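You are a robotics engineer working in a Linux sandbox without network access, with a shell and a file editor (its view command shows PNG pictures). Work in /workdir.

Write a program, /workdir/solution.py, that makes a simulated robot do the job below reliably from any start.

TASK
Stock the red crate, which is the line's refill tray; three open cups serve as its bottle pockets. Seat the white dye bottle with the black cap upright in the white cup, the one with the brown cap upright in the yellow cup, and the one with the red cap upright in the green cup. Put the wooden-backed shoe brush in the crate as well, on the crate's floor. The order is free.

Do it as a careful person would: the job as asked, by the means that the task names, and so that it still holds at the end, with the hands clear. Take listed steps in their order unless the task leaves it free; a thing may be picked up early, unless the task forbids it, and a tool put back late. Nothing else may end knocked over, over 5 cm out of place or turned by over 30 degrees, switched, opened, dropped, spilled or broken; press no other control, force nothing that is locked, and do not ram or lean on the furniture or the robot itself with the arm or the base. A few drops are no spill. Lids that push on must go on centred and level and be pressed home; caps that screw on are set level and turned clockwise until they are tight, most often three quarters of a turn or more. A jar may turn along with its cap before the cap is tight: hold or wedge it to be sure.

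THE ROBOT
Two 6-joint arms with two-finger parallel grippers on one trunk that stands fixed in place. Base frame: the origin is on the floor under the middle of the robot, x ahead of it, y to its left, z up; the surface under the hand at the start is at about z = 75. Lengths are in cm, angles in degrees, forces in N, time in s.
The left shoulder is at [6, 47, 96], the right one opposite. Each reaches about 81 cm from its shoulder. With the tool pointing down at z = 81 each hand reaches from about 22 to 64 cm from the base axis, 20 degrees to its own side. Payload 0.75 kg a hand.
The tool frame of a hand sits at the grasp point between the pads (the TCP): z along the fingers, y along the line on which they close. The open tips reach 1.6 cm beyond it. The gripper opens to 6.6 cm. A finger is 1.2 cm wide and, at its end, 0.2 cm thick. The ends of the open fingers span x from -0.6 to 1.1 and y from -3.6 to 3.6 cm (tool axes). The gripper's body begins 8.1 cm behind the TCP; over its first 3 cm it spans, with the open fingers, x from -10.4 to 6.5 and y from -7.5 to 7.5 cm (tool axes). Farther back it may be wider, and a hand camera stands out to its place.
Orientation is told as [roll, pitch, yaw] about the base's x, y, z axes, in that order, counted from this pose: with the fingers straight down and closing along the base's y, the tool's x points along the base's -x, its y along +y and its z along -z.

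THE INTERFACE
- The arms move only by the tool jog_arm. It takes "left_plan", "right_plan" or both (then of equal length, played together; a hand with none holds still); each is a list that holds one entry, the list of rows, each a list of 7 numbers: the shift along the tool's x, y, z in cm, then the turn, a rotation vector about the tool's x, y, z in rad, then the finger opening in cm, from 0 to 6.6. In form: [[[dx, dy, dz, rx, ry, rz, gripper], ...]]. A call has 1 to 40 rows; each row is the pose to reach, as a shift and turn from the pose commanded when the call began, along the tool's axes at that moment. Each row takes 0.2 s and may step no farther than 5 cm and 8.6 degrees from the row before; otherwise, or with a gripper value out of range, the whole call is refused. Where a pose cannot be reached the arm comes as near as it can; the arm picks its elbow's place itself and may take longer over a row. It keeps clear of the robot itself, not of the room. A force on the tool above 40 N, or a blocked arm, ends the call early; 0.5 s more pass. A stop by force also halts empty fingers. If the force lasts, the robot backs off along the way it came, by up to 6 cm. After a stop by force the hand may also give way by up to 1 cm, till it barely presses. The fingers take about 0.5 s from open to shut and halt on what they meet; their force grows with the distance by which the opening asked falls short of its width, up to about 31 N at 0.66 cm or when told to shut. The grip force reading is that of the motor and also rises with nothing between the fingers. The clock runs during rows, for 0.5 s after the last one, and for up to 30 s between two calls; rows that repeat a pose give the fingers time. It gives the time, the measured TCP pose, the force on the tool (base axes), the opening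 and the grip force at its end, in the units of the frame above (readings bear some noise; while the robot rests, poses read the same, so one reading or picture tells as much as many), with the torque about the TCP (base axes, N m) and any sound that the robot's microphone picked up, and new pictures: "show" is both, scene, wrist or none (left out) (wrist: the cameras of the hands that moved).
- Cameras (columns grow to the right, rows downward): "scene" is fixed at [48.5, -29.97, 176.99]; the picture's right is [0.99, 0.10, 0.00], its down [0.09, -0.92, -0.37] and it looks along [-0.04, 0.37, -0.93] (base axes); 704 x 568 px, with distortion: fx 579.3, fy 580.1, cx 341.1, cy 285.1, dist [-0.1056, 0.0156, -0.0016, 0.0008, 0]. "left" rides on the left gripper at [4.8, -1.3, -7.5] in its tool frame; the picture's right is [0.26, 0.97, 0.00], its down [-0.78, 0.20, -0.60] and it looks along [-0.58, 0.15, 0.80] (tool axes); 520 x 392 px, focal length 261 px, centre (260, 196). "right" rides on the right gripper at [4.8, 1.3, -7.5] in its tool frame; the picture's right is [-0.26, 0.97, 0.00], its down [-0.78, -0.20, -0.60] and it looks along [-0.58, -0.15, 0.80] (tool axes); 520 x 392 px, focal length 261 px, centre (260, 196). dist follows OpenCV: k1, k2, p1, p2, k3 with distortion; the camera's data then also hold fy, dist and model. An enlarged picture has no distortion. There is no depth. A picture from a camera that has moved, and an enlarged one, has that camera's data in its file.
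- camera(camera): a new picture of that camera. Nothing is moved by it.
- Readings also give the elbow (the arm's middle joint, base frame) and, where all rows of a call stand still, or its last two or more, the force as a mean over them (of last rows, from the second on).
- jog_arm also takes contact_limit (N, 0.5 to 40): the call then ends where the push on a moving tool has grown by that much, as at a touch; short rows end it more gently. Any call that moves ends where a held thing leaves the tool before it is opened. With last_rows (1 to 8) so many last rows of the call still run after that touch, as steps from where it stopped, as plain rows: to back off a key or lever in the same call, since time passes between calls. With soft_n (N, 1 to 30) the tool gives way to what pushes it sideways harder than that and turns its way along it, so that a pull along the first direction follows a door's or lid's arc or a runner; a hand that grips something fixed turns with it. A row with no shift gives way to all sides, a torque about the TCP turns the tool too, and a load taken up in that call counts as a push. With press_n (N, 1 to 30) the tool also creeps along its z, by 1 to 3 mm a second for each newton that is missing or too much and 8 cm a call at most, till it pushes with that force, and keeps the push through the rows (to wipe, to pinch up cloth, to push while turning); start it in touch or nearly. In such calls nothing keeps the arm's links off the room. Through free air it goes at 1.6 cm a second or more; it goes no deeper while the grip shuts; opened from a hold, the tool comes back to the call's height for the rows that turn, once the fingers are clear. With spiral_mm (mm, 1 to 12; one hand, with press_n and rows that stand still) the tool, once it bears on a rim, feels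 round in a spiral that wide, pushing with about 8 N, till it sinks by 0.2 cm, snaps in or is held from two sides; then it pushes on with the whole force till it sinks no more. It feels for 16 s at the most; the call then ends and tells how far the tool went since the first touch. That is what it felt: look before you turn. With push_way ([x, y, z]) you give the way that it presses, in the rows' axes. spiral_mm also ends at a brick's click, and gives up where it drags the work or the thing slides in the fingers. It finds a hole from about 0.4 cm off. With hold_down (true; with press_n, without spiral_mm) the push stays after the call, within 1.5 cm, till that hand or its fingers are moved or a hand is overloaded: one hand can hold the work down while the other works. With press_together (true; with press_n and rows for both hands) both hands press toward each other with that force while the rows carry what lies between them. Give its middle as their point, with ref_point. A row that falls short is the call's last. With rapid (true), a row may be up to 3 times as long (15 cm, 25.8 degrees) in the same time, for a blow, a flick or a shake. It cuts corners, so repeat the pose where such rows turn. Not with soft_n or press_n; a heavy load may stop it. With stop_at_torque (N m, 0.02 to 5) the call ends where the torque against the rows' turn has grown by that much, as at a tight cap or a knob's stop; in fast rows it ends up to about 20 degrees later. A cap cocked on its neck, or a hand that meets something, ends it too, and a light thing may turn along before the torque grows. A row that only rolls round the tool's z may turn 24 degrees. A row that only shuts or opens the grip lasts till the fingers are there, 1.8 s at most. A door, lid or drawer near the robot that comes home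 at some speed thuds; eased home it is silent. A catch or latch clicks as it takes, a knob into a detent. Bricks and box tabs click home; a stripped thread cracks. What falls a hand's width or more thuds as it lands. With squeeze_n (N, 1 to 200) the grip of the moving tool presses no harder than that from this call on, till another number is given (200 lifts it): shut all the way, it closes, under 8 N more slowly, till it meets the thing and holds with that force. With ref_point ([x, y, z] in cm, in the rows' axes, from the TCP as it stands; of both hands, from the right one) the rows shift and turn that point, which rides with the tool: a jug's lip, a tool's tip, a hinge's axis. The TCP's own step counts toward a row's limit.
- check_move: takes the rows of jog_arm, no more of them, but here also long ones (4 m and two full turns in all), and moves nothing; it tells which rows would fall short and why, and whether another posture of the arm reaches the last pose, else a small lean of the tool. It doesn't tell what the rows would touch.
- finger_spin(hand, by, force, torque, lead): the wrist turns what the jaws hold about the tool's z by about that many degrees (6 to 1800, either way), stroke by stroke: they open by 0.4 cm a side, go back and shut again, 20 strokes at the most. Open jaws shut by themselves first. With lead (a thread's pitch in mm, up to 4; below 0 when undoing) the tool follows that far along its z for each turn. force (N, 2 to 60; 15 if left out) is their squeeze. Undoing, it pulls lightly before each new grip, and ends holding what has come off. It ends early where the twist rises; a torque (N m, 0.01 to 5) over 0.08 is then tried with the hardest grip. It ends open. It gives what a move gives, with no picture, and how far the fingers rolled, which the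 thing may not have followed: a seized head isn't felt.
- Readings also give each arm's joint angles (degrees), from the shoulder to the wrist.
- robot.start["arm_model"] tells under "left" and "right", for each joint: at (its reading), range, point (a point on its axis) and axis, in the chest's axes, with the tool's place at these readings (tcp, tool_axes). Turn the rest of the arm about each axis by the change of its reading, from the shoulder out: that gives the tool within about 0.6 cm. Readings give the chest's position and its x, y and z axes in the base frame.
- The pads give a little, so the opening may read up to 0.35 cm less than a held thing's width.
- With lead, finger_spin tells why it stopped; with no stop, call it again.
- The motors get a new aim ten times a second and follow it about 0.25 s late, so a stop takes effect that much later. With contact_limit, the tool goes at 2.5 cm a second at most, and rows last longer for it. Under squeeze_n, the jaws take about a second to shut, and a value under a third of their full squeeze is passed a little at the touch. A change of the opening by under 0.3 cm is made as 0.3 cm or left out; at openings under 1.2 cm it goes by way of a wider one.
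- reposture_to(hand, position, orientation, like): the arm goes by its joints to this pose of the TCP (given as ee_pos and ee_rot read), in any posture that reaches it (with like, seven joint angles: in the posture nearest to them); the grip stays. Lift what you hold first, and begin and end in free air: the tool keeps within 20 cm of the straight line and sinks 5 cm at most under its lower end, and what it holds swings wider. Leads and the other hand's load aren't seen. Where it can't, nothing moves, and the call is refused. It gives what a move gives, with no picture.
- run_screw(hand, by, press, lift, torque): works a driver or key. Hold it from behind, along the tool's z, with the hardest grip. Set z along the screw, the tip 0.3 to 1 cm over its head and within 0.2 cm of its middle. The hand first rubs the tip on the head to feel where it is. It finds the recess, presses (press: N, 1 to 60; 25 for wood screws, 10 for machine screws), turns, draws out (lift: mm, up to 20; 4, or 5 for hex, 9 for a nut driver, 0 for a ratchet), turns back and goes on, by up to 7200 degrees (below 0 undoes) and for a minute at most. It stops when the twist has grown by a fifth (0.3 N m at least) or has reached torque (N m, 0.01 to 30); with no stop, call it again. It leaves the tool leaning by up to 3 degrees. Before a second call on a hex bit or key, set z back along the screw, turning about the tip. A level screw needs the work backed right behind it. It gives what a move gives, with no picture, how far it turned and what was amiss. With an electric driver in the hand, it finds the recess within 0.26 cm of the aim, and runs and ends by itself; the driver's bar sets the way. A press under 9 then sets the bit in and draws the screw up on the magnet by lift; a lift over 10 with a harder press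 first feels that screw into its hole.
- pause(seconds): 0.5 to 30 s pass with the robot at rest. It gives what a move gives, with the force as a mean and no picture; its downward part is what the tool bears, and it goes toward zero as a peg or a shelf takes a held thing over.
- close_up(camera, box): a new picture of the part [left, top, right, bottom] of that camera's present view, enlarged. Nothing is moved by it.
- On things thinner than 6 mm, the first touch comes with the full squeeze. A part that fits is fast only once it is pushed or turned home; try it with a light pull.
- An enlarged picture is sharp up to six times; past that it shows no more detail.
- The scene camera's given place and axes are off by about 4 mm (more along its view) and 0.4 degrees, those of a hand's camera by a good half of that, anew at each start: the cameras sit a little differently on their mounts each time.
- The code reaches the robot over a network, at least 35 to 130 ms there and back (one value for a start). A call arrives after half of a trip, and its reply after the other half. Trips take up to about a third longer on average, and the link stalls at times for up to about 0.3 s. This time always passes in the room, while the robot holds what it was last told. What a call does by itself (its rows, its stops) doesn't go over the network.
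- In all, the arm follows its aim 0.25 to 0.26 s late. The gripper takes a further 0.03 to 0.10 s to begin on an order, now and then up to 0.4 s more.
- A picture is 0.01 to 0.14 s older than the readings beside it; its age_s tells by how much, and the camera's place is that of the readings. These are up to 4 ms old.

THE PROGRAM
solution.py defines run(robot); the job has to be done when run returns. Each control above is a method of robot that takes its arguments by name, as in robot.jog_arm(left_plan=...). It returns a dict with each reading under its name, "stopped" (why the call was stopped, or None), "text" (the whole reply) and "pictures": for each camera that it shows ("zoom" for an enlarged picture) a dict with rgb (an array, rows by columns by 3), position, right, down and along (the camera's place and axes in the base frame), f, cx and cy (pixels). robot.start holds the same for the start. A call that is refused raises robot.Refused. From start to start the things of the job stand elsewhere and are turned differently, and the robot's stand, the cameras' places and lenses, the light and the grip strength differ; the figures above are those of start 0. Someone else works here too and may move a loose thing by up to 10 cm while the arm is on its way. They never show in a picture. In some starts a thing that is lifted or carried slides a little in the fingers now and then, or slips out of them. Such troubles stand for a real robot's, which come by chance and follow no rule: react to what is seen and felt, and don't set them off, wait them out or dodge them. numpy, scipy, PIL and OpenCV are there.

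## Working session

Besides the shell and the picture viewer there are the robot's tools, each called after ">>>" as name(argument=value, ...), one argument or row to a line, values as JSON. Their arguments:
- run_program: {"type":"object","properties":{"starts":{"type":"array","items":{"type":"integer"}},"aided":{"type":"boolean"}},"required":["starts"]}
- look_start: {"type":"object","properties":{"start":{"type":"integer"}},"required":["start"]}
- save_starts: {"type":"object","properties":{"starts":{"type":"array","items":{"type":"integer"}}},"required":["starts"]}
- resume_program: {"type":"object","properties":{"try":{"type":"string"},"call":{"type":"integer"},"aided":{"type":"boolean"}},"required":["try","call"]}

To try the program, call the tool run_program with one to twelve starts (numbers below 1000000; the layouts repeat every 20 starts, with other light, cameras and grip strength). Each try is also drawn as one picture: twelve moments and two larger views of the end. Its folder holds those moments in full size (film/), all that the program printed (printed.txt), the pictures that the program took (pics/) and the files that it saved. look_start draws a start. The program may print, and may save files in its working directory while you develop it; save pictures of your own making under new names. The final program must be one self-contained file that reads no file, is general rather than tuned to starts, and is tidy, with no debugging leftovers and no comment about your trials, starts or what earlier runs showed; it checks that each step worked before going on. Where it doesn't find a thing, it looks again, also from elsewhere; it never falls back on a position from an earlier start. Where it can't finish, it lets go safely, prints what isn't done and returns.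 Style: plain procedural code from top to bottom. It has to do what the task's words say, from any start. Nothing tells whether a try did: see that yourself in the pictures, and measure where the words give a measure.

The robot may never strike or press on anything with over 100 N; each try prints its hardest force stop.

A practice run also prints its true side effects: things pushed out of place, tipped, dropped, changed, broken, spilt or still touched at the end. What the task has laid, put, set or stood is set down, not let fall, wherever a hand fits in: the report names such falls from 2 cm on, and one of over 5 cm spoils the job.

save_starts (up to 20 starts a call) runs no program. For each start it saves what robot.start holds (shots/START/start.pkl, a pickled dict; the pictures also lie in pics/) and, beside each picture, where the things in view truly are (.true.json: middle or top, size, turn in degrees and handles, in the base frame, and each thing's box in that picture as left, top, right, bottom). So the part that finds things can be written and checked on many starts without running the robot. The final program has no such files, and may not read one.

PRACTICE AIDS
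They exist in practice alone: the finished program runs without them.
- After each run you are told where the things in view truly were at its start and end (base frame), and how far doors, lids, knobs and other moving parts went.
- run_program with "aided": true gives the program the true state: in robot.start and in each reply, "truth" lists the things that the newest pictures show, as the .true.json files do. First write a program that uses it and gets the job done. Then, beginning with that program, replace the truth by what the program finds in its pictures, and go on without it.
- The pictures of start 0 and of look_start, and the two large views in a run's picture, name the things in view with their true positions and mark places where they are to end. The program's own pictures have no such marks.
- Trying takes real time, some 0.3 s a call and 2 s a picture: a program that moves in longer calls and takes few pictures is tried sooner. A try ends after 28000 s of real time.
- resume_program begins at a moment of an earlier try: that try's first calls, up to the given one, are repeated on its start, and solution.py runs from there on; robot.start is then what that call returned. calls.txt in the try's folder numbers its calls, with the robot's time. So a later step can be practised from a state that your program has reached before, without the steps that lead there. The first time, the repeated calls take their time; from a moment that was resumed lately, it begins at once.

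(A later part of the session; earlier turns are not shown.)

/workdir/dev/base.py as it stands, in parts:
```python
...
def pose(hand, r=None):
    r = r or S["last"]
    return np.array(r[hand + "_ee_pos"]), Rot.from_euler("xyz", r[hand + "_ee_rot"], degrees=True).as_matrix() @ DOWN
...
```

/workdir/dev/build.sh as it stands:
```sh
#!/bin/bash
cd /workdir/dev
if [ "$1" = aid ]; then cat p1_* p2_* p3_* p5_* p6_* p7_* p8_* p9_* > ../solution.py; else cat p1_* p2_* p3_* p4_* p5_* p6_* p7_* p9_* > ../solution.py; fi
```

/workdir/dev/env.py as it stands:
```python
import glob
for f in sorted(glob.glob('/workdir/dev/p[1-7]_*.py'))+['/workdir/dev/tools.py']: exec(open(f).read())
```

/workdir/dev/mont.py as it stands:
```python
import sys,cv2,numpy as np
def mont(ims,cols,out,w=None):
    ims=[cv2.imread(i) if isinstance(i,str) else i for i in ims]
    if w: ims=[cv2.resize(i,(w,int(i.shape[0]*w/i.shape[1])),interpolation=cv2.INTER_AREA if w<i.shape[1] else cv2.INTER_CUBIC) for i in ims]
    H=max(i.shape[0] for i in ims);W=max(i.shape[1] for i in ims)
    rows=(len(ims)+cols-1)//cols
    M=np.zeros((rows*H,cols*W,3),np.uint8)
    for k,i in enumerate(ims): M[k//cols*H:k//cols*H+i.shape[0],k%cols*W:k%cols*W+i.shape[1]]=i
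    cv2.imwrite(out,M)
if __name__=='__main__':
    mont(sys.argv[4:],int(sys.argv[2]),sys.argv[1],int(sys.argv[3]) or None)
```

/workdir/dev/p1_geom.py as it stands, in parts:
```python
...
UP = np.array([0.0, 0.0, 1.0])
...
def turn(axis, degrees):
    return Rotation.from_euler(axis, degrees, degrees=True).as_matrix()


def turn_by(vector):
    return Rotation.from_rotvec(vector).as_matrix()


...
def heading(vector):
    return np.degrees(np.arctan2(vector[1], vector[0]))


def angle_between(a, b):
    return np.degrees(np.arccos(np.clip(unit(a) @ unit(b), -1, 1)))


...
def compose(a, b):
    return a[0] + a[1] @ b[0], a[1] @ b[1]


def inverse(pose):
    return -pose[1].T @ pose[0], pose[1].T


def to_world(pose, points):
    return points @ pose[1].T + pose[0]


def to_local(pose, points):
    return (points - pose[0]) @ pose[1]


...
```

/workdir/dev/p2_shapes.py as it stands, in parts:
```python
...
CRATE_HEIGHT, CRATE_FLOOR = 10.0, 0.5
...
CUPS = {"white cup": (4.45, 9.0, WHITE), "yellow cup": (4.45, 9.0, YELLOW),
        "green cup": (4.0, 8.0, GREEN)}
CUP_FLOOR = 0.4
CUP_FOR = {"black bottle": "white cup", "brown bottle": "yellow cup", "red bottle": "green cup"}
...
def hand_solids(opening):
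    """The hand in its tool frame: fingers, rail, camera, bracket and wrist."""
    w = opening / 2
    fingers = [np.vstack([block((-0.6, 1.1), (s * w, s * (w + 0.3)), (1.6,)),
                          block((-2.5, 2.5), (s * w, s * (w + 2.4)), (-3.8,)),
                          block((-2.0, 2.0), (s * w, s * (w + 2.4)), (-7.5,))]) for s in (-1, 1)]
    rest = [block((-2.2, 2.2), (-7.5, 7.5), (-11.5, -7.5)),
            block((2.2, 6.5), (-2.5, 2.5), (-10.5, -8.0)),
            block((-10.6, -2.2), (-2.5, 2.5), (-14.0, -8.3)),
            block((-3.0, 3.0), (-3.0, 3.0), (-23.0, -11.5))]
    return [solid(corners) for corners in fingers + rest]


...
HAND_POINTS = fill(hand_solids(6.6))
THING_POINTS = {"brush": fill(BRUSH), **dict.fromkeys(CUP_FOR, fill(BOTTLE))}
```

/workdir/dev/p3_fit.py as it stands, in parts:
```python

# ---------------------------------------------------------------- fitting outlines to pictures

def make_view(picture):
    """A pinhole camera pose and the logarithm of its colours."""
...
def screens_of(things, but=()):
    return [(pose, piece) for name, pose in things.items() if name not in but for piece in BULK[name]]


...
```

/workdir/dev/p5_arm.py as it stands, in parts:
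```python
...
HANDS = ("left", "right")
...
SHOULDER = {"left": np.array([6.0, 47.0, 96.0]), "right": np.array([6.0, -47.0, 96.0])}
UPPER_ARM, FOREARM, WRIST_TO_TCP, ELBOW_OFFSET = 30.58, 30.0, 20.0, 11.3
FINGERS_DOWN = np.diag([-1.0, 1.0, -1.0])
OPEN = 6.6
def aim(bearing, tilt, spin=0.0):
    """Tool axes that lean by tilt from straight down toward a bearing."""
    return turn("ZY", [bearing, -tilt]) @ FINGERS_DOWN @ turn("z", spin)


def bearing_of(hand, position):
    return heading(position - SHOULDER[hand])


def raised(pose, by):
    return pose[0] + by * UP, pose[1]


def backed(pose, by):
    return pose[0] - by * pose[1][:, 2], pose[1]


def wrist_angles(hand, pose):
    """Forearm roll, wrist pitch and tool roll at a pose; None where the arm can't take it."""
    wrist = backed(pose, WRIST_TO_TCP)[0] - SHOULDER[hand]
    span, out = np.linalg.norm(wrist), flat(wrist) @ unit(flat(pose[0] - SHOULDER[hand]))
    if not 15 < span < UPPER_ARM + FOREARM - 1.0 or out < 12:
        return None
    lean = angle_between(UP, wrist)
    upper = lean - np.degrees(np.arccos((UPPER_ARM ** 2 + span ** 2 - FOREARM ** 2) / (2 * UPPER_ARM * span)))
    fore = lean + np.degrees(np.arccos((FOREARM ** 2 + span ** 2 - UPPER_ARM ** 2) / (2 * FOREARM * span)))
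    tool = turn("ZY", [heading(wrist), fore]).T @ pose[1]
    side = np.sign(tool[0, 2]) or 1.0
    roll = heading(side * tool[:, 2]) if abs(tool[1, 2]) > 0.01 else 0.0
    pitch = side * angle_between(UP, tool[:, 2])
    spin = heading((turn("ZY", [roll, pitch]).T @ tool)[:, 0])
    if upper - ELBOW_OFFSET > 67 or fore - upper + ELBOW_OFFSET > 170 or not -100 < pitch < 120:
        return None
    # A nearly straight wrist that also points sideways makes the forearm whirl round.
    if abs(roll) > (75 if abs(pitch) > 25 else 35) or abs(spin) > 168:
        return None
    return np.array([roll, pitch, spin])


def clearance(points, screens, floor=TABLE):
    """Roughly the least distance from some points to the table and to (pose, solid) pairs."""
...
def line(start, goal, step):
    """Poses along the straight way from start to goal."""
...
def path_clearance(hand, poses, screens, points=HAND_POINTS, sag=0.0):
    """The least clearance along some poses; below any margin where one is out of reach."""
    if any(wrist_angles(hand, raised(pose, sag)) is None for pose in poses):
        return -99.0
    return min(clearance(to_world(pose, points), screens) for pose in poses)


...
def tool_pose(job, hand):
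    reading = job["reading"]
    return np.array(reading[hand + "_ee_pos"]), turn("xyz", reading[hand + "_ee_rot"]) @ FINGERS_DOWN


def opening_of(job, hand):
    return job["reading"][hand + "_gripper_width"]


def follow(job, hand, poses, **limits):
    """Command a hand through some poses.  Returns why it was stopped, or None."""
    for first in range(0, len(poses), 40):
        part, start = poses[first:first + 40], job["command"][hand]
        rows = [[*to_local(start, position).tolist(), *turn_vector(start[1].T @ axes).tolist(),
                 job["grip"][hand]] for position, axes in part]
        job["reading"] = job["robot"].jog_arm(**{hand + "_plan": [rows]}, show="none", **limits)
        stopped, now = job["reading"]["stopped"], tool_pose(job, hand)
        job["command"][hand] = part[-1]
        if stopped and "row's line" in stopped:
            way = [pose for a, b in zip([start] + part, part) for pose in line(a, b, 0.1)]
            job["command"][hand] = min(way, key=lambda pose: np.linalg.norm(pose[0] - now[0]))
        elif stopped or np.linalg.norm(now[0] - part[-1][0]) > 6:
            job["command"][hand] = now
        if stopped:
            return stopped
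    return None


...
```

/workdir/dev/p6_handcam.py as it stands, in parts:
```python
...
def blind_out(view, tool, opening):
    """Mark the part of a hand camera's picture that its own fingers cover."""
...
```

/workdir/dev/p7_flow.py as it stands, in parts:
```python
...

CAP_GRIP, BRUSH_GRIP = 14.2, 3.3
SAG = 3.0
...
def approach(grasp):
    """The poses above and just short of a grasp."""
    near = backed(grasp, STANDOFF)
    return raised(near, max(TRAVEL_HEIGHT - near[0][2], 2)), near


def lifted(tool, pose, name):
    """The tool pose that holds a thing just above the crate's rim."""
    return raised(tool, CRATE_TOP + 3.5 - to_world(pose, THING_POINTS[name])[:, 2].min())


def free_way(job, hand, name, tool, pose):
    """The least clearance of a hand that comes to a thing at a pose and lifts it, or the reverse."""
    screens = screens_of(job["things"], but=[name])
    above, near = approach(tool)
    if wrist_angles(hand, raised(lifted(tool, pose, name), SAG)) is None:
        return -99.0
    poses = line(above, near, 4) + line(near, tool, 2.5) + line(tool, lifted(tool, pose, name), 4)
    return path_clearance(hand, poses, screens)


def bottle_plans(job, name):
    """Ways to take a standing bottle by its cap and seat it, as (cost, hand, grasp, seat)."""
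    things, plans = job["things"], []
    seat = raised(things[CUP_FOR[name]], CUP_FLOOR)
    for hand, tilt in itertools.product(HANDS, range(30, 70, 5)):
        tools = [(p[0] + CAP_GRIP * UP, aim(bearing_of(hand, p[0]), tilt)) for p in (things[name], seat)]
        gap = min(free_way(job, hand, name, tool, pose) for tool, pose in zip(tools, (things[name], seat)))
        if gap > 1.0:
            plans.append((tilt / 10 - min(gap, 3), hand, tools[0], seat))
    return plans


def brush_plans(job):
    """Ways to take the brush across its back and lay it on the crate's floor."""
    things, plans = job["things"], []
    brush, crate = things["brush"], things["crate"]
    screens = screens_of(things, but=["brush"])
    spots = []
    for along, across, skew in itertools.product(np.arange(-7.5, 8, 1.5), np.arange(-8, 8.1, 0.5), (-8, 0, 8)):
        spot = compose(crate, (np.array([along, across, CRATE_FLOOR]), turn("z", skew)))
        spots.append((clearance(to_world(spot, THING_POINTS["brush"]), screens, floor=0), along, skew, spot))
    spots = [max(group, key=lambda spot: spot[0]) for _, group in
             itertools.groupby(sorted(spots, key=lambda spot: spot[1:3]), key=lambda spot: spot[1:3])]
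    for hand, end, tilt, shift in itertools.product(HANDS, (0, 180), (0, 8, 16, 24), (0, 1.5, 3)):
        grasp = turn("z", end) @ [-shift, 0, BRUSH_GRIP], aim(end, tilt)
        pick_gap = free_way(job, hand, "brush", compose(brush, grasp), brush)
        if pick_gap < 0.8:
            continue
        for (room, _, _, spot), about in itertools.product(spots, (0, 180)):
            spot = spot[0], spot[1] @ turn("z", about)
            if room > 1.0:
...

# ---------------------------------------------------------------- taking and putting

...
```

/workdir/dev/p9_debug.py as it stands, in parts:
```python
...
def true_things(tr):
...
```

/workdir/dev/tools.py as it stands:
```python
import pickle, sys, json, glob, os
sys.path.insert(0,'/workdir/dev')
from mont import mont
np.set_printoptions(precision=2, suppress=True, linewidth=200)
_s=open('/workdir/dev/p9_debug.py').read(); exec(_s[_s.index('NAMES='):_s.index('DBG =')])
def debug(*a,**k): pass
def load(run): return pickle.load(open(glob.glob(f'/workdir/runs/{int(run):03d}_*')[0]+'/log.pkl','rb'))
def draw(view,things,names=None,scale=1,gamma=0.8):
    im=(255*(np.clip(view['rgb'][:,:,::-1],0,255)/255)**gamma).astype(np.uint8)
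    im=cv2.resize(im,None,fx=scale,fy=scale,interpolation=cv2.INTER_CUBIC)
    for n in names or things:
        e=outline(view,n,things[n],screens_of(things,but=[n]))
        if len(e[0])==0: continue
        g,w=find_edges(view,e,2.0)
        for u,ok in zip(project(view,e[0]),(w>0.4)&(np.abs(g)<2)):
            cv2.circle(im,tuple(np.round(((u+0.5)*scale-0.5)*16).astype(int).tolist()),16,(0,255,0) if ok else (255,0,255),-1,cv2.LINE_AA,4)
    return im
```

```bash
cd /workdir; python3 - <<'E'
import re
def sub(f,a,b):
    s=open(f).read(); assert s.count(a)==1,(f,a,s.count(a)); open(f,'w').write(s.replace(a,b))
sub('dev/p2_shapes.py','(-7.5,))]) for s','(-8.0,))]) for s')
sub('dev/p2_shapes.py','(-7.5, 7.5), (-11.5, -7.5))','(-7.5, 7.5), (-11.5, -8.0))')
sub('dev/p5_arm.py','''def wrist_angles(hand, pose):''','''def stretch(hand, pose):
    return np.linalg.norm(backed(pose, WRIST_TO_TCP)[0] - SHOULDER[hand])


def within_reach(hand, pose):
    """The pose, leant outward as far as is needed to keep the elbow a little bent."""
    if stretch(hand, pose) <= REACH:
        return pose
    outward, low, high = -turn("z", bearing_of(hand, pose[0]))[:, 1], 0.0, 0.6
    for _ in range(9):
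        lean = (low + high) / 2
        too_far = stretch(hand, (pose[0], turn_by(lean * outward) @ pose[1])) > REACH
        low, high = (lean, high) if too_far else (low, lean)
    return pose[0], turn_by(high * outward) @ pose[1]


def wrist_angles(hand, pose):''')
sub('dev/p5_arm.py','FINGERS_DOWN = np','REACH = 59.4\nFINGERS_DOWN = np')
sub('dev/p5_arm.py','15 < span < UPPER_ARM + FOREARM - 1.0','15 < span < REACH + 0.1')
sub('dev/p5_arm.py','''    if any(wrist_angles(hand, raised(pose, sag)) is None for pose in poses):
        return -99.0
    return min(clearance(to_world(pose, points), screens) for pose in poses)''','''    if any(wrist_angles(hand, within_reach(hand, raised(pose, sag))) is None for pose in poses):
        return -99.0
    return min(clearance(to_world(within_reach(hand, pose), points), screens) for pose in poses)''')
sub('dev/p5_arm.py','''    for first in range(0, len(poses), 40):''','''    poses = [within_reach(hand, pose) for pose in poses]
    for first in range(0, len(poses), 40):''')
s=open('dev/p7_flow.py').read()
a=s.index('def free_way'); b=s.index('# ---------------------------------------------------------------- taking and putting')
s=s[:a]+'''def free_way(job, hand, name, tool, pose):
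    """The least clearance of a hand that comes to a thing at a pose and lifts it, or the reverse."""
    above, near = approach(tool)
    top = raised(lifted(tool, pose, name), SAG)
    if stretch(hand, tool) > REACH - 0.6 or (name in CUP_FOR and stretch(hand, top) > REACH):
        return -99.0
    poses = line(above, near, 4) + line(near, tool, 2.5) + line(tool, top, 4)
    return path_clearance(hand, poses, screens_of(job["things"], but=[name]))


def bottle_plans(job, name):
    """Ways to take a standing bottle by its cap and seat it, as (cost, hand, grasp, seat)."""
    things, plans = job["things"], []
    seat = raised(things[CUP_FOR[name]], CUP_FLOOR)
    for hand, tilt in itertools.product(HANDS, range(30, 70, 5)):
        tools = [(p[0] + CAP_GRIP * UP, aim(bearing_of(hand, p[0]), tilt)) for p in (things[name], seat)]
        gap = min(free_way(job, hand, name, tool, pose) for tool, pose in zip(tools, (things[name], seat)))
        if gap > 1.0:
            plans.append((tilt / 10 - min(gap, 3), hand, tools[0], seat))
    return plans


def brush_plans(job):
    """Ways to take the brush across its back and lay it on the crate's floor."""
    things, options, plans = job["things"], [], []
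    brush, screens = things["brush"], screens_of(things, but=["brush"])
    spots = [compose(things["crate"], (np.array([along, across, CRATE_FLOOR]), turn("z", about + skew)))
             for along, across, about, skew in itertools.product(
                 np.arange(-8, 8.1, 1), np.arange(-7, 7.1, 1), (0, 180), (-10, 0, 10))]
    spots = [spot for spot in spots if clearance(to_world(spot, THING_POINTS["brush"]), screens, floor=0) > 1.2]
    for hand, end, tilt, shift in itertools.product(HANDS, (0, 180), (0, 6, 12, 20), (0, 2, 4)):
        grasp = turn("z", end) @ [-shift, 0, BRUSH_GRIP], aim(end, tilt)
        pick_gap = free_way(job, hand, "brush", compose(brush, grasp), brush)
        for spot in spots if pick_gap > 0.5 else ():
            tool = compose(spot, grasp)
            if stretch(hand, tool) < REACH - 0.6 and wrist_angles(hand, tool) is not None:
                gap = clearance(to_world(tool, HAND_POINTS), screens)
                cost = shift / 10 + max(stretch(hand, tool) - 55, 0) / 10 - min(gap, 2) - min(pick_gap, 1.5)
                options.append((cost, hand, grasp, spot))
    for cost, hand, grasp, spot in sorted(options, key=lambda option: option[0])[:30]:
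        if free_way(job, hand, "brush", compose(spot, grasp), spot) > 0:
            plans.append((cost, hand, compose(brush, grasp), spot))
    return plans


'''+s[b:]
s=s.replace('CAP_GRIP, BRUSH_GRIP = 14.2, 3.3','CAP_GRIP, BRUSH_GRIP = 14.2, 3.6')
open('dev/p7_flow.py','w').write(s)
E
cat > /tmp/g.py <<'E'
exec(open('dev/env.py').read()); import time
for i in (0,7,9,13,16,8):
    s=pickle.load(open(f'shots/{i}/start.pkl','rb'))
    tr=sum([json.load(open(f'shots/{i}/pics/000_{c}.true.json'))['things'] for c in ('scene','left','right')],[])
    job={'things':true_things(tr),'reading':s}
    for name in ['brush']:
        t=time.time()
        plans = brush_plans(job) if name == "brush" else bottle_plans(job, name)
        if not plans: print(i,name,'none'); continue
        cost, hand, tool, spot = min(plans, key=lambda plan: plan[0])
        g=compose(inverse(job['things'][name]),tool); pl=compose(spot,g)
        print(i,name,len(plans),round(cost,2),hand,g[0],round(angle_between(g[1][:,2],-UP)),to_local(job['things']['crate'],spot[0]),round(heading(spot[1][:,0])),'gap %.2f %.2f stretch %.1f'%(free_way(job,hand,name,tool,job['things'][name]),free_way(job,hand,name,pl,spot),stretch(hand,pl)),wrist_angles(hand,pl),'%.1fs'%(time.time()-t))
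        job['things'][name]=spot
E
python3 /tmp/g.py
```

```text
0 brush 30 -2.13 right [-2.   0.   3.6] 6 [ 8.  -5.   0.5] 90 gap 1.33 1.38 stretch 58.7 [  4.56  74.59 -48.19] 1.5s
7 brush 30 -3.2 right [0.  0.  3.6] 0 [ 6.  -5.   0.5] -90 gap 1.60 1.70 stretch 52.4 [  0.    63.02 133.45] 4.2s
9 brush 30 -1.98 right [-4.   0.   3.6] 6 [ 8.  -5.   0.5] 90 gap 1.33 1.38 stretch 58.3 [  3.58  71.93 -35.52] 1.4s
13 brush none
16 brush 1 -0.9 right [-4.   0.   3.6] 12 [ 8.  -6.   0.5] 90 gap 0.97 0.70 stretch 58.6 [  9.14  69.75 -48.36] 1.1s
8 brush 30 -3.2 right [0.  0.  3.6] 0 [ 6.  -5.   0.5] -90 gap 1.60 1.70 stretch 48.9 [  0.    57.11 137.49] 5.7s
```

```bash
cd /workdir; python3 - <<'E'
def sub(f,a,b):
    s=open(f).read(); assert s.count(a)==1,(f,a,s.count(a)); open(f,'w').write(s.replace(a,b))
f='dev/p7_flow.py'
sub(f,'if stretch(hand, tool) > REACH - 0.6 or (name in CUP_FOR and stretch(hand, top) > REACH):','if stretch(hand, top if name in CUP_FOR else tool) > REACH + 0.5:')
sub(f,'if stretch(hand, tool) < REACH - 0.6 and wrist_angles(hand, tool) is not None:','if stretch(hand, tool) < REACH + 0.5 and wrist_angles(hand, within_reach(hand, tool)) is not None:')
sub(f,'max(stretch(hand, tool) - 55, 0) / 10','max(stretch(hand, tool) - 55, 0) ** 2 / 25')
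sub(f,'(0, 6, 12, 20), (0, 2, 4))','(0, 6, 12, 18), (0, 2, 3.5, 5))')
E
python3 /tmp/g.py; dev/build.sh aid
```

```text
0 brush 30 -2.15 right [-3.5  0.   3.6] 0 [ 8.  -5.   0.5] 90 gap 1.60 1.69 stretch 59.2 [  0.    80.41 -46.71] 1.8s
7 brush 30 -3.2 right [0.  0.  3.6] 0 [ 6.  -5.   0.5] -90 gap 1.60 1.70 stretch 52.4 [  0.    63.02 133.45] 5.6s
9 brush 30 -1.9 right [-5.   0.   3.6] 6 [ 8.  -5.   0.5] 90 gap 1.33 1.27 stretch 57.4 [  3.68  69.37 -36.28] 1.5s
13 brush 17 -0.76 right [-5.   0.   3.6] 12 [ 8.  -6.   0.5] 90 gap 0.97 0.63 stretch 58.2 [  8.25  67.24 -42.12] 1.3s
16 brush 23 -0.82 right [-5.   0.   3.6] 12 [ 8.  -6.   0.5] 90 gap 0.97 0.63 stretch 58.0 [  9.4   67.48 -49.51] 1.3s
8 brush 30 -3.2 right [0.  0.  3.6] 0 [ 6.  -5.   0.5] -90 gap 1.60 1.70 stretch 48.9 [  0.    57.11 137.49] 7.0s
```

>>> run_program(
  starts=[0],
  aided=true,
)

```text
start 0: the program ran to its end; ended at 201 s after 120 calls; force stops 0; side effects: dye brown tipped; dye brown was dropped, not set down; picture: runs/008_start0/film.png
truly, at the start (base frame, cm): black dye bottle middle [46.0, 31.0, 82.4], turned -90.0 degrees; mix cup top [60.0, 16.0, 75.8], turned -90.0 degrees; brown dye bottle middle [59.0, 31.0, 82.4], turned -90.0 degrees; mixed cup top [60.0, 5.0, 75.8], turned -90.0 degrees; red dye bottle middle [43.0, -21.0, 82.4], turned -90.0 degrees; dirty cup top [60.0, -6.0, 75.8], turned -90.0 degrees; shoe brush middle [60.0, -22.0, 76.9], turned 0.0 degrees; reject crate middle [54.0, 5.0, 80.0], turned -90.0 degrees; red dye bottle cap middle [43.0, -21.0, 89.2], turned -90.0 degrees; black dye bottle cap middle [46.0, 31.0, 89.2], turned -90.0 degrees; used glue cup middle [60.0, -6.0, 79.4], turned -90.0 degrees; batch cup middle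 [60.0, 5.0, 79.9], turned -90.0 degrees; brown dye bottle cap middle [59.0, 31.0, 89.2], turned -90.0 degrees
truly, at the end (base frame, cm): black dye bottle middle [59.6, 15.6, 83.2], turned -103.0 degrees; brown dye bottle middle [71.1, 34.7, 77.8], turned 66.0 degrees; mixed cup top [60.0, 5.0, 75.8], turned -90.0 degrees; red dye bottle middle [43.0, -21.0, 82.4], turned -90.0 degrees; dirty cup top [60.0, -6.0, 75.8], turned -90.0 degrees; shoe brush middle [49.9, -2.7, 77.3], turned 89.0 degrees; reject crate middle [54.0, 4.9, 80.0], turned -90.0 degrees; brown dye bottle cap middle [77.3, 32.0, 77.8], turned 66.0 degrees; black dye bottle cap middle [59.6, 15.6, 89.9], turned -103.0 degrees; mixing cup middle [60.0, 15.9, 79.9], turned -90.0 degrees; batch cup middle [60.0, 5.0, 79.9], turned -90.0 degrees; outsole middle [50.4, -48.0, 78.6], turned -86.0 degrees; outsole middle [50.4, -47.0, 77.3], turned -90.0 degrees; used glue cup middle [60.0, -6.0, 79.4], turned -90.0 degrees; red dye bottle cap middle [43.0, -21.0, 89.2], turned -90.0 degrees
```

```bash
cd /workdir; cat runs/008_start0/out.txt
```

```text
0 0s travel left [ 24.13  55.45 110.  ] (0, 0)
1 7s travel right [ 24.13 -55.45 110.  ] (0, 0)
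7 12s plan brush -2.15 right [ 26.34  56.35  78.6    0.     0.   -26.34] [49.  -3.  75.5] 90
7 12s travel right [ 56.5 -22.   99. ] (0, 0)
10 21s take brush 3.0 match 1.0 error [ 0.05 -0.25  7.68] | off [ 0.06  0.01 -0.22] ax [-0.2  1.5] v0
12 23s take brush 0 match 1.0 error [-0.11 -0.22  3.07] | off [ 0.18  0.03 -0.21] ax [0.5 1. ] v1
14 24s take brush 0 match 0.99 error [-0.12 -0.25 -0.12] | off [ 0.26  0.01 -0.14] ax [0.9 1. ] v2
15 25s width 5.13
17 28s lifted brush match 0.92 slid [-0.02  0.36  0.11] | off [ 0.13  0.02 -0.14] ax [-0.2  5.6] v3
17 28s travel left [ 24.31   4.18 109.42] (0, 0)
18 35s travel right [49.17 -6.77 92.94] (0, 3)
20 42s put brush {'crate': 0.87, 'white cup': 0.94, 'yellow cup': 0.94, 'green cup': 0.98, 'brush': 0.91} error [ -0.35  -0.13 -14.84] tilt 5.4 | off [0.15 0.13 0.24] ax [ 3.1 -4.4] v4
22 43s put brush {'crate': 0.84, 'white cup': 0.94, 'yellow cup': 0.97, 'green cup': 1.0, 'brush': 0.8} error [  0.08  -0.28 -11.63] tilt 4.0 | off [0.02 0.08 0.23] ax [ 2.3 -3.2] v5
24 46s put brush {'crate': 0.87, 'white cup': 0.94, 'yellow cup': 0.88, 'green cup': 0.0, 'brush': 1.0} error [ 0.25 -0.21 -5.06] tilt 0.9 | off [-0.15  0.11  0.26] ax [0.3 0.8] v6
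25 47s STOP stopped in row 2 (right hand): the force on the tool changed by as much as was asked; the commanded pose now l
26 47s put brush {'crate': 0.86, 'white cup': 0.91, 'yellow cup': 0.85, 'green cup': 0.0, 'brush': 0.97} error [ 0.13 -0.14 -5.09] tilt 0.8 | off [-0.13  0.14  0.19] ax [0.1 0.8] v7
27 48s STOP stopped in row 3 (right hand): the force on the tool changed by as much as was asked; the commanded pose now l
28 48s put brush {'crate': 0.86, 'white cup': 0.94, 'yellow cup': 0.88, 'green cup': 0.0, 'brush': 0.97} error [ 0.15 -0.09 -4.88] tilt 0.6 | off [-0.05  0.09  0.18] ax [0.  0.6] v8
29 50s STOP stopped in row 3 (right hand): the force on the tool changed by as much as was asked; the commanded pose now l
30 50s put brush {'crate': 0.86, 'white cup': 0.91, 'yellow cup': 0.89, 'green cup': 0.0, 'brush': 0.96} error [ 0.14  0.02 -4.62] tilt 0.4 | off [-0.14  0.08  0.22] ax [0.2 0.4] v9
31 51s STOP stopped in row 2 (right hand): the force on the tool changed by as much as was asked; the commanded pose now l
32 51s put brush {'crate': 0.85, 'white cup': 0.91, 'yellow cup': 0.88, 'green cup': 0.0, 'brush': 1.0} error [ 0.14  0.02 -4.42] tilt 0.6 | off [-0.14  0.08  0.22] ax [0.3 0.5] v10
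33 53s STOP stopped in row 4 (right hand): the force on the tool changed by as much as was asked; the commanded pose now l
34 53s put brush {'crate': 0.86, 'white cup': 0.91, 'yellow cup': 0.94, 'green cup': 0.0, 'brush': 1.0} error [ 0.11  0.01 -4.14] tilt 0.9 | off [-0.11  0.09  0.24] ax [0.5 0.8] v11
35 54s STOP stopped in row 3 (right hand): the force on the tool changed by as much as was asked; the commanded pose now l
36 54s put brush {'crate': 0.86, 'white cup': 0.94, 'yellow cup': 0.93, 'green cup': 0.0, 'brush': 1.0} error [ 0.07  0.02 -3.94] tilt 0.6 | off [-0.07  0.08  0.14] ax [0.3 0.5] v12
37 56s STOP stopped in row 3 (right hand): the force on the tool changed by as much as was asked; the commanded pose now l
38 56s put brush {'crate': 0.87, 'white cup': 0.94, 'yellow cup': 0.96, 'green cup': 0.0, 'brush': 1.0} error [ 0.13  0.07 -3.93] tilt 0.8 | off [-0.13  0.03  0.13] ax [0.3 0.7] v13
39 58s STOP stopped in row 6 (right hand): the force on the tool changed by as much as was asked; the commanded pose now l
40 58s put brush {'crate': 0.86, 'white cup': 0.94, 'yellow cup': 0.9, 'green cup': 0.0, 'brush': 0.96} error [-0.17 -0.26 -3.03] tilt 0.8 | off [-0.13  0.06  0.23] ax [0.7 0.4] v14
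41 59s STOP stopped in row 2 (right hand): the force on the tool changed by as much as was asked; the commanded pose now l
42 59s put brush {'crate': 0.87, 'white cup': 0.91, 'yellow cup': 0.94, 'green cup': 0.0, 'brush': 0.96} error [-0.23 -0.12 -2.41] tilt 1.5 | off [0.03 0.02 0.11] ax [0.2 1.5] v15
43 61s STOP stopped in row 3 (right hand): the force on the tool changed by as much as was asked; the commanded pose now l
45 63s travel left [ 24.13  55.45 110.  ] (0, 0)
47 72s travel right [ 24.13 -55.45 110.  ] (0, 0)
49 78s CHANGED brush [ 60. -22.  75.] [49.9 -2.6 75.4] tilt 0.00011459665254114654
49 78s plan black bottle 0.0 left [-21.8   43.08  89.2  -30.     0.     0.  ] [60.  16.  75.8] 0
49 78s travel left [42.75 32.3  99.  ] (0, 0)
52 82s take black bottle 3.0 match 0.88 error [0.31 0.14 7.86] | off [ 0.31  0.63 -0.16] ax [ 2.  -0.2] v16
54 84s take black bottle 0 match 0.9 error [-0.42 -0.26  3.07] | off [ 0.52  0.65 -0.24] ax [ 4.  -1.5] v17
56 86s take black bottle 0 match 0.82 error [-0.13 -0.07  0.07] | off [ 0.86  0.54 -0.3 ] ax [ 4.1 -2.7] v18
57 87s width 2.7
59 91s lifted black bottle match 0.92 slid [ 0.49 -0.3   0.37] | off [ 0.93  1.31 -0.34] ax [ 5.6 -2.3] v19
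59 91s travel right [ 42.13   4.99 105.84] (0, 0)
60 96s travel left [ 59.97  15.89 104.22] (0, 0)
62 99s put black bottle {'crate': 0.29, 'white cup': 0.92, 'yellow cup': 0.92, 'green cup': 0.89, 'black bottle': 0.75} error [  0.98   0.72 -15.57] tilt 2.7 | off [ 0.14 -0.1  -0.17] ax [ 2.9 -1.8] v20
64 101s put black bottle {'crate': 0.76, 'white cup': 0.85, 'yellow cup': 0.95, 'green cup': 0.88, 'black bottle': 0.93} error [  0.53   0.36 -10.15] tilt 2.7 | off [-0.   -0.16  0.03] ax [ 1.8 -0.7] v21
66 103s put black bottle {'crate': 0.42, 'white cup': 0.92, 'yellow cup': 0.97, 'green cup': 0.91, 'black bottle': 0.91} error [ 0.2   0.19 -9.79] tilt 0.2 | off [-0.2  -0.2  -0.02] ax [ 2.3 -1.7] v22
68 105s put black bottle {'crate': 0.9, 'white cup': 0.86, 'yellow cup': 0.92, 'green cup': 0.94, 'black bottle': 0.88} error [-1.26 -1.45 -5.71] tilt 4.1 | off [ 1.09  1.33 -0.09] ax [ 6.4 -2.2] v23
70 108s put black bottle {'crate': 0.92, 'white cup': 0.88, 'yellow cup': 0.94, 'green cup': 0.93, 'black bottle': 0.95} error [-0.69 -0.9  -0.38] tilt 4.5 | off [ 1.09  0.86 -0.03] ax [ 4.7 -3.9] v24
73 113s travel left [ 24.13  55.45 110.  ] (0, 0)
74 117s travel right [ 24.13 -55.45 110.  ] (0, 0)
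76 123s CHANGED black bottle [46. 31. 75.] [59.5 15.7 75.8] tilt 0.00011459665254114654
76 123s plan brown bottle 2.83 left [-16.8   55.36  89.2  -45.     0.     0.  ] [60.   5.  75.8] 0
76 123s travel left [54.26 32.43 99.  ] (0, 0)
79 128s take brown bottle 3.0 match 0.86 error [ 0.93 -0.24  7.9 ] | off [ 0.09  0.28 -0.19] ax [ 2.9 -0.5] v25
81 130s take brown bottle 0 match 0.73 error [-1.05 -0.33  3.68] | off [ 0.78  0.3  -0.62] ax [ 4.8 -0.7] v26
83 131s take brown bottle 0 match 0.67 error [-0.06  0.25 -0.02] | off [ 0.74  0.43 -0.54] ax [ 5.2 -0.5] v27
84 133s width 2.26
85 136s STOP stopped in row 10 (left hand): the held thing left the tool; the commanded pose is now the measured one
85 136s SOUND heard thud
86 137s travel left [ 24.13  55.45 110.  ] (0, 0)
88 141s CHANGED brown bottle [59. 31. 75.] [71.1 34.7 70.4] tilt 0.00011459665254114654
88 141s plan brown bottle 2.83 left [-10.7   66.25  84.6  -45.     0.     0.  ] [60.   5.  75.8] 0
88 141s travel left [66.24 35.62 99.  ] (0, 0)
91 147s take brown bottle 3.0 match 0.29 error [ 2.36 -1.04  7.22] | off [ 5.93 -3.62 -8.18] ax [-22.9 -52.5] v28
93 150s travel left [ 24.13  55.45 110.  ] (0, 0)
95 154s plan brown bottle 2.83 left [-10.7   66.25  84.6  -45.     0.     0.  ] [60.   5.  75.8] 0
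95 154s travel left [66.24 35.62 99.  ] (0, 0)
98 160s take brown bottle 3.0 match 0.24 error [ 2.22 -0.64  7.96] | off [ 6.31 -3.65 -8.54] ax [-22.9 -52.5] v29
100 163s travel left [ 24.13  55.45 110.  ] (0, 0)
102 168s plan brown bottle 2.83 left [-10.7   66.25  84.6  -45.     0.     0.  ] [60.   5.  75.8] 0
102 168s travel left [66.24 35.62 99.  ] (0, 0)
105 174s take brown bottle 3.0 match 0.23 error [ 2.02 -0.54  7.26] | off [ 6.07 -3.4  -8.21] ax [-22.9 -52.5] v30
107 177s travel left [ 24.13  55.45 110.  ] (0, 0)
109 181s plan brown bottle 2.83 left [-10.7   66.25  84.6  -45.     0.     0.  ] [60.   5.  75.8] 0
109 181s travel left [66.24 35.62 99.  ] (0, 0)
112 187s take brown bottle 3.0 match 0.3 error [ 2.4  -1.02  7.03] | off [ 5.82 -3.53 -8.06] ax [-22.9 -52.5] v31
114 190s travel left [ 24.13  55.45 110.  ] (0, 0)
116 194s plan brown bottle 2.83 left [-10.7   66.25  84.6  -45.     0.     0.  ] [60.   5.  75.8] 0
116 194s travel left [66.24 35.62 99.  ] (0, 0)
119 200s take brown bottle 3.0 match 0.25 error [ 2.15 -0.7   7.81] | off [ 6.25 -3.6  -8.55] ax [-22.9 -52.5] v32
```

View /workdir/runs/008_start0/film.png

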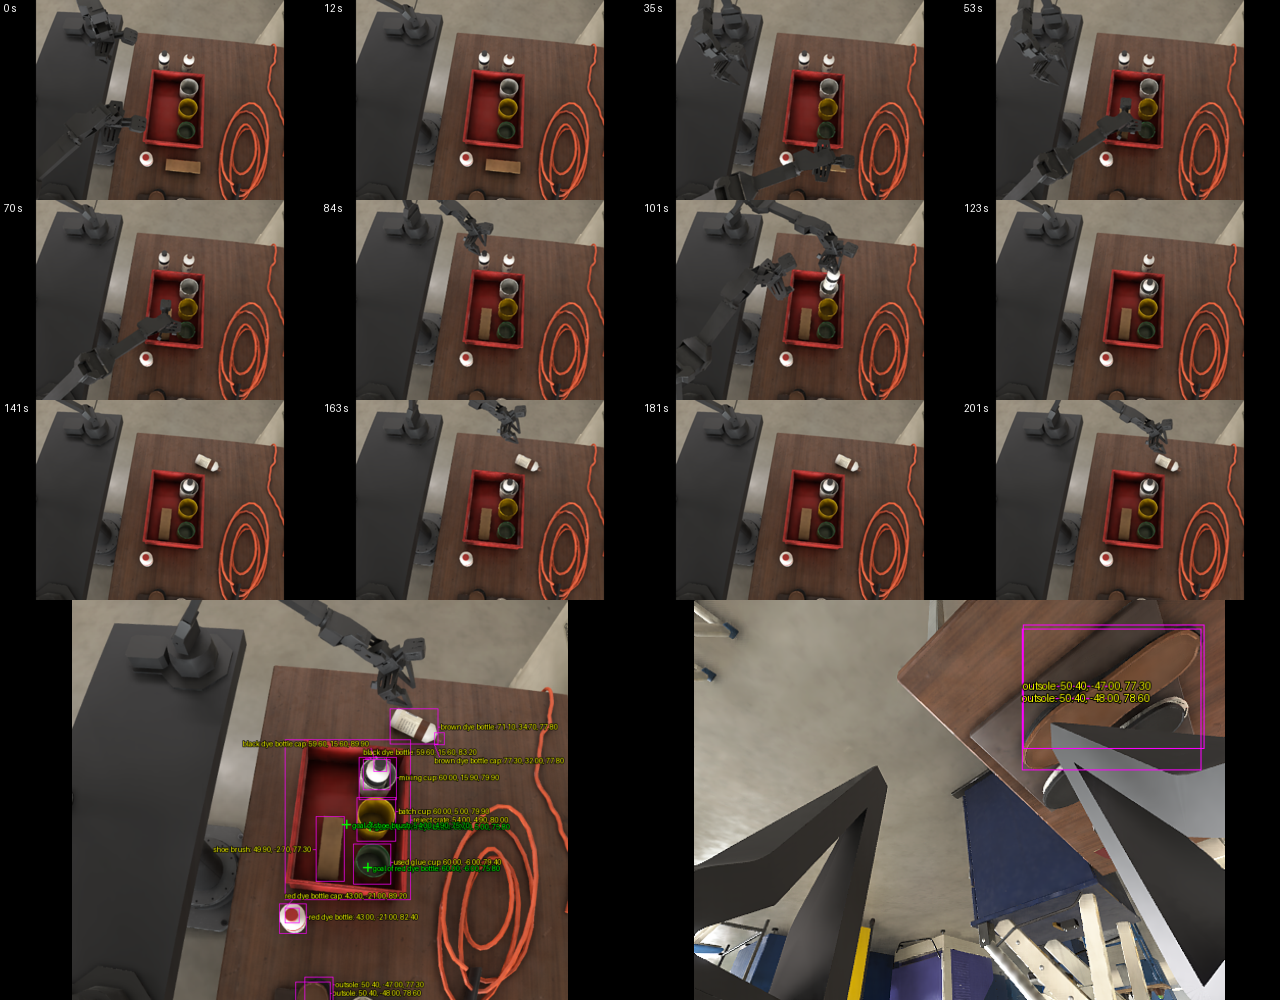

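```bash
cd /workdir; cat >> dev/tools.py <<'E'
def getview(D,k):
    v=D['views'][k]; c=D['calls'][v['n']]
    view=make_view(list(c[2]['pictures'].values())[0]); view['read']=view['pose']; view['pose']=v['pose']; view['screens']=v['screens']
    cam=c[1].get('camera')
    if cam in HANDS:
        st=D['calls'][0][2]; job={'reading':st}
        mount=compose(inverse(tool_pose(job,cam)),make_view(st['pictures'][cam])['pose'])
        last=[x[2] for x in D['calls'][:v['n']+1] if cam+'_gripper_width' in x[2]][-1]
        view['tool']=compose(view['read'],inverse(mount)); view['opening']=last[cam+'_gripper_width']
        blind_out(view,view['tool'],view['opening'])
    return view,v
def showviews(run,ks,out,cols=3,scale=1,crop=None):
    D=load(run); ims=[]
    for k in ks:
        view,v=getview(D,k); im=draw(view,v['things'],[n for n in v['things'] if n==v['name'] or n in CUPS or n=='crate'],scale)
        m=cv2.resize(np.isnan(view['log'][:,:,0]).astype(np.uint8),im.shape[1::-1],interpolation=cv2.INTER_NEAREST)
        cv2.drawContours(im,cv2.findContours(m,cv2.RETR_LIST,cv2.CHAIN_APPROX_SIMPLE)[0],-1,(255,255,0),1)
        if crop: im=im[int(crop[1]*scale):int(crop[3]*scale),int(crop[0]*scale):int(crop[2]*scale)].copy()
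        cv2.putText(im,f'v{k}',(3,14),0,0.5,(0,255,255),1); ims.append(im)
    while len(ims)%cols: ims.append(ims[0]*0)
    cv2.imwrite(out,np.vstack([np.hstack(ims[i:i+cols]) for i in range(0,len(ims),cols)]))
E
cat > dev/sv.py <<'E'
exec(open('/workdir/dev/env.py').read())
a=sys.argv
showviews(a[1],[int(x) for x in a[2].split(',')],'/workdir/my/v.png',int(a[3]) if len(a)>3 else 3,float(a[4]) if len(a)>4 else 1,[int(x) for x in a[5].split(',')] if len(a)>5 else None)
E
python3 dev/sv.py 8 25,26,27,18,19,2
```

```text
(no output)
```

View /workdir/my/v.png

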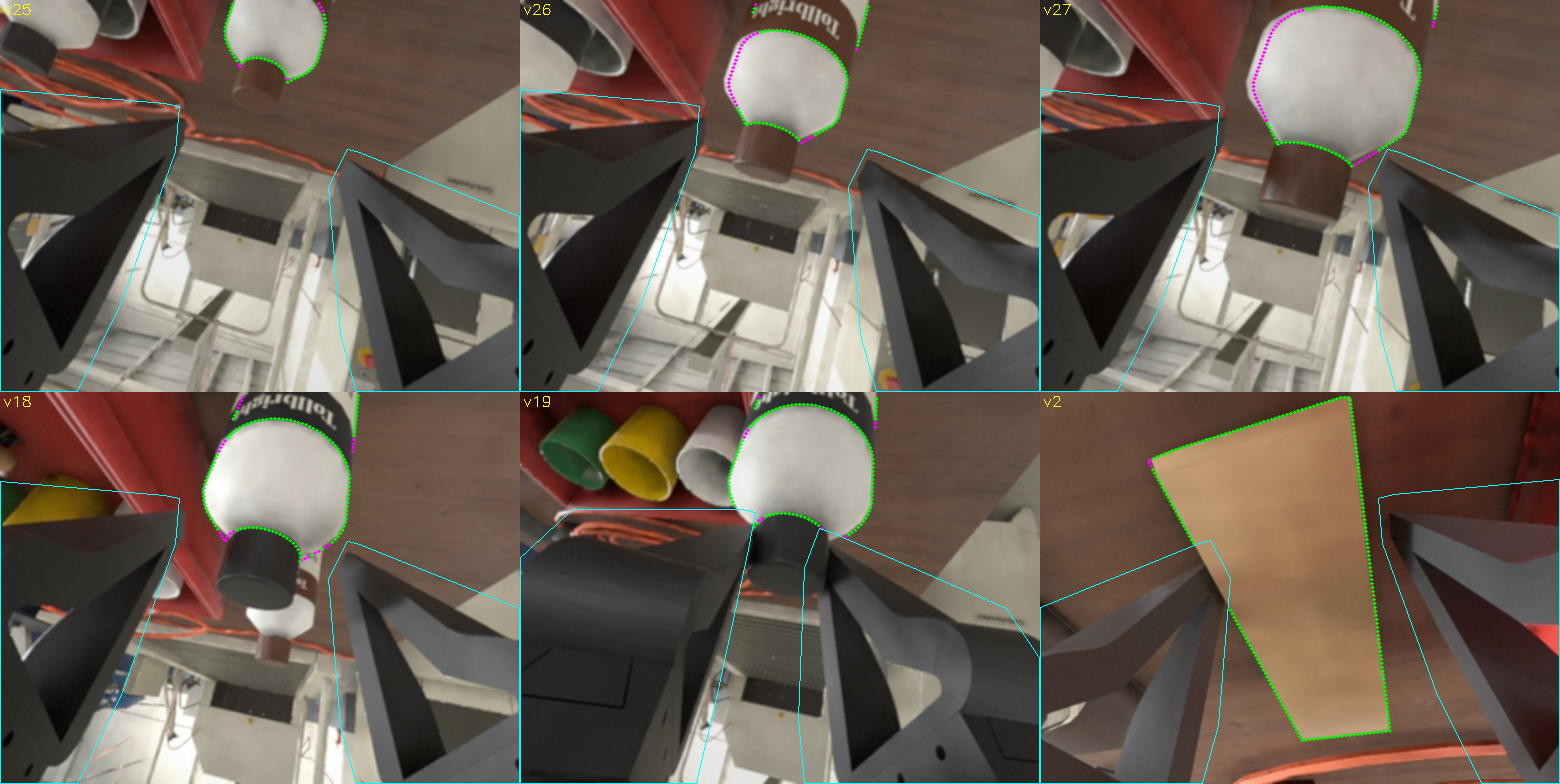

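```bash
cd /workdir; python3 dev/sv.py 8 20,21,22,23,24,6
```

```text
(no output)
```

View /workdir/my/v.png

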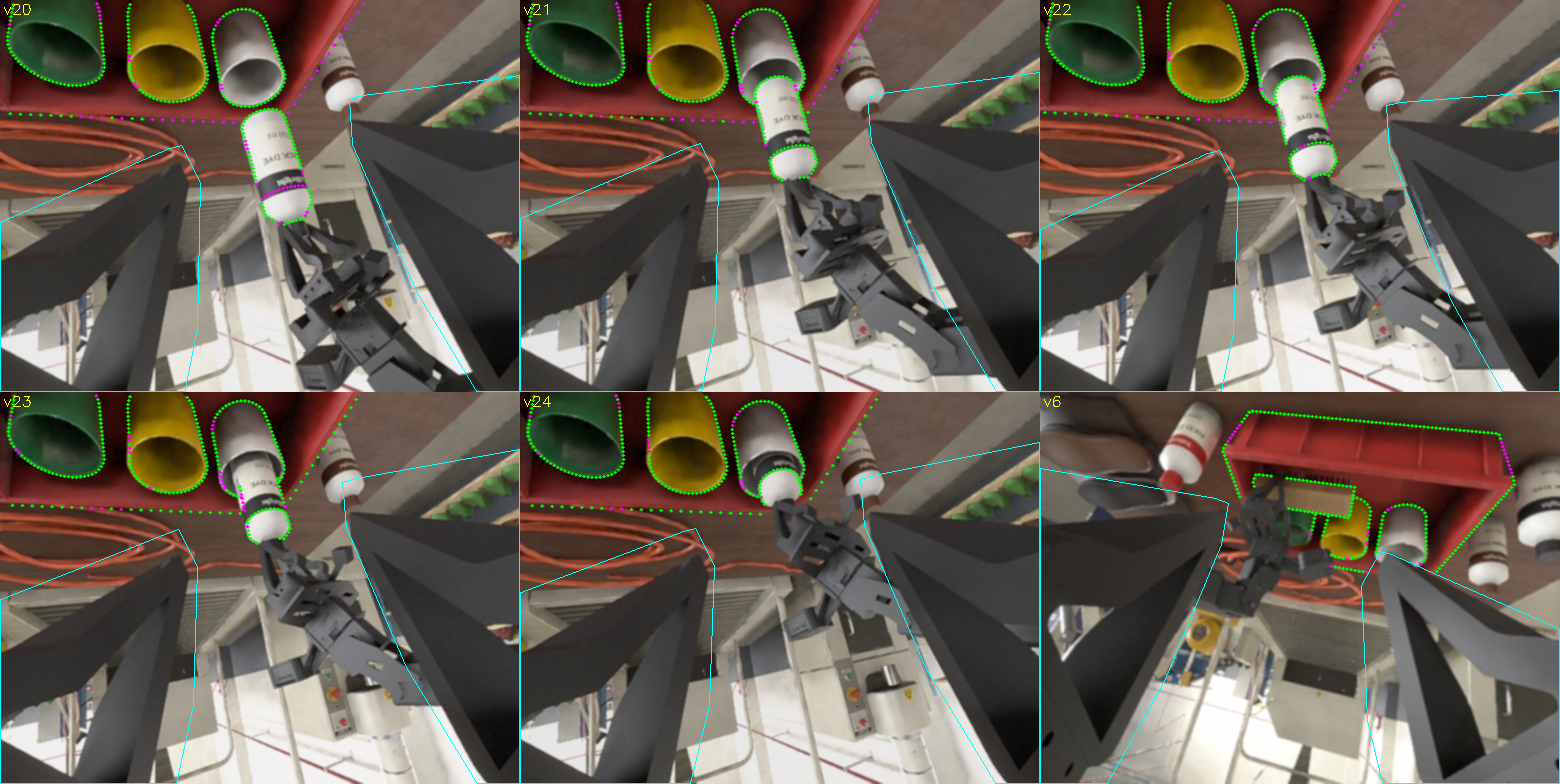

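```bash
cd /workdir; python3 - <<'E'
exec(open('dev/env.py').read())
D=load(8); ims=[]
for k,box,s in ((27,(180,0,420,240),2.5),(19,(170,0,410,240),2.5),(6,(100,0,220,120),5),(20,(220,100,360,240),600/140)):
    v=D['views'][k]; im=list(D['calls'][v['n']][2]['pictures'].values())[0]['rgb'][box[1]:box[3],box[0]:box[2],::-1]
    im=(255*(im/255)**0.65).astype(np.uint8)
    ims.append(cv2.resize(im,(600,600),interpolation=cv2.INTER_CUBIC))
cv2.imwrite('my/v.png',np.vstack([np.hstack(ims[:2]),np.hstack(ims[2:])]))
print([ (t['name'],t.get('tilt'),t.get('centre'),t.get('size')) for t in D['truth']])
E
```

```text
[('black dye bottle', 0, [59.6, 15.6, 83.2], [5.6, 5.5, 14.8]), ('brown dye bottle', 90, [71.1, 34.7, 77.8], [5.6, 5.5, 14.8]), ('mixed cup', None, None, [5.6, 5.6]), ('red dye bottle', 0, [43.0, -21.0, 82.4], [5.6, 5.5, 14.8]), ('dirty cup', None, None, [5.5, 5.5]), ('shoe brush', 0, [49.9, -2.7, 77.3], [16.0, 5.2, 3.8]), ('reject crate', 0, [54.0, 4.9, 80.0], [36.0, 26.0, 10.0]), ('brown dye bottle cap', 90, [77.3, 32.0, 77.8], [2.8, 2.7, 1.9]), ('black dye bottle cap', 0, [59.6, 15.6, 89.9], [2.8, 2.7, 1.9]), ('mixing cup', 0, [60.0, 15.9, 79.9], [9.0, 8.8, 9.0]), ('batch cup', 0, [60.0, 5.0, 79.9], [9.0, 8.8, 9.0]), ('outsole', 0, [50.4, -48.0, 78.6], [27.8, 10.1, 1.4]), ('outsole', 0, [50.4, -47.0, 77.3], [27.8, 10.1, 1.4]), ('used glue cup', 0, [60.0, -6.0, 79.4], [8.0, 8.0, 8.0]), ('red dye bottle cap', 0, [43.0, -21.0, 89.2], [2.8, 2.7, 1.9])]
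```

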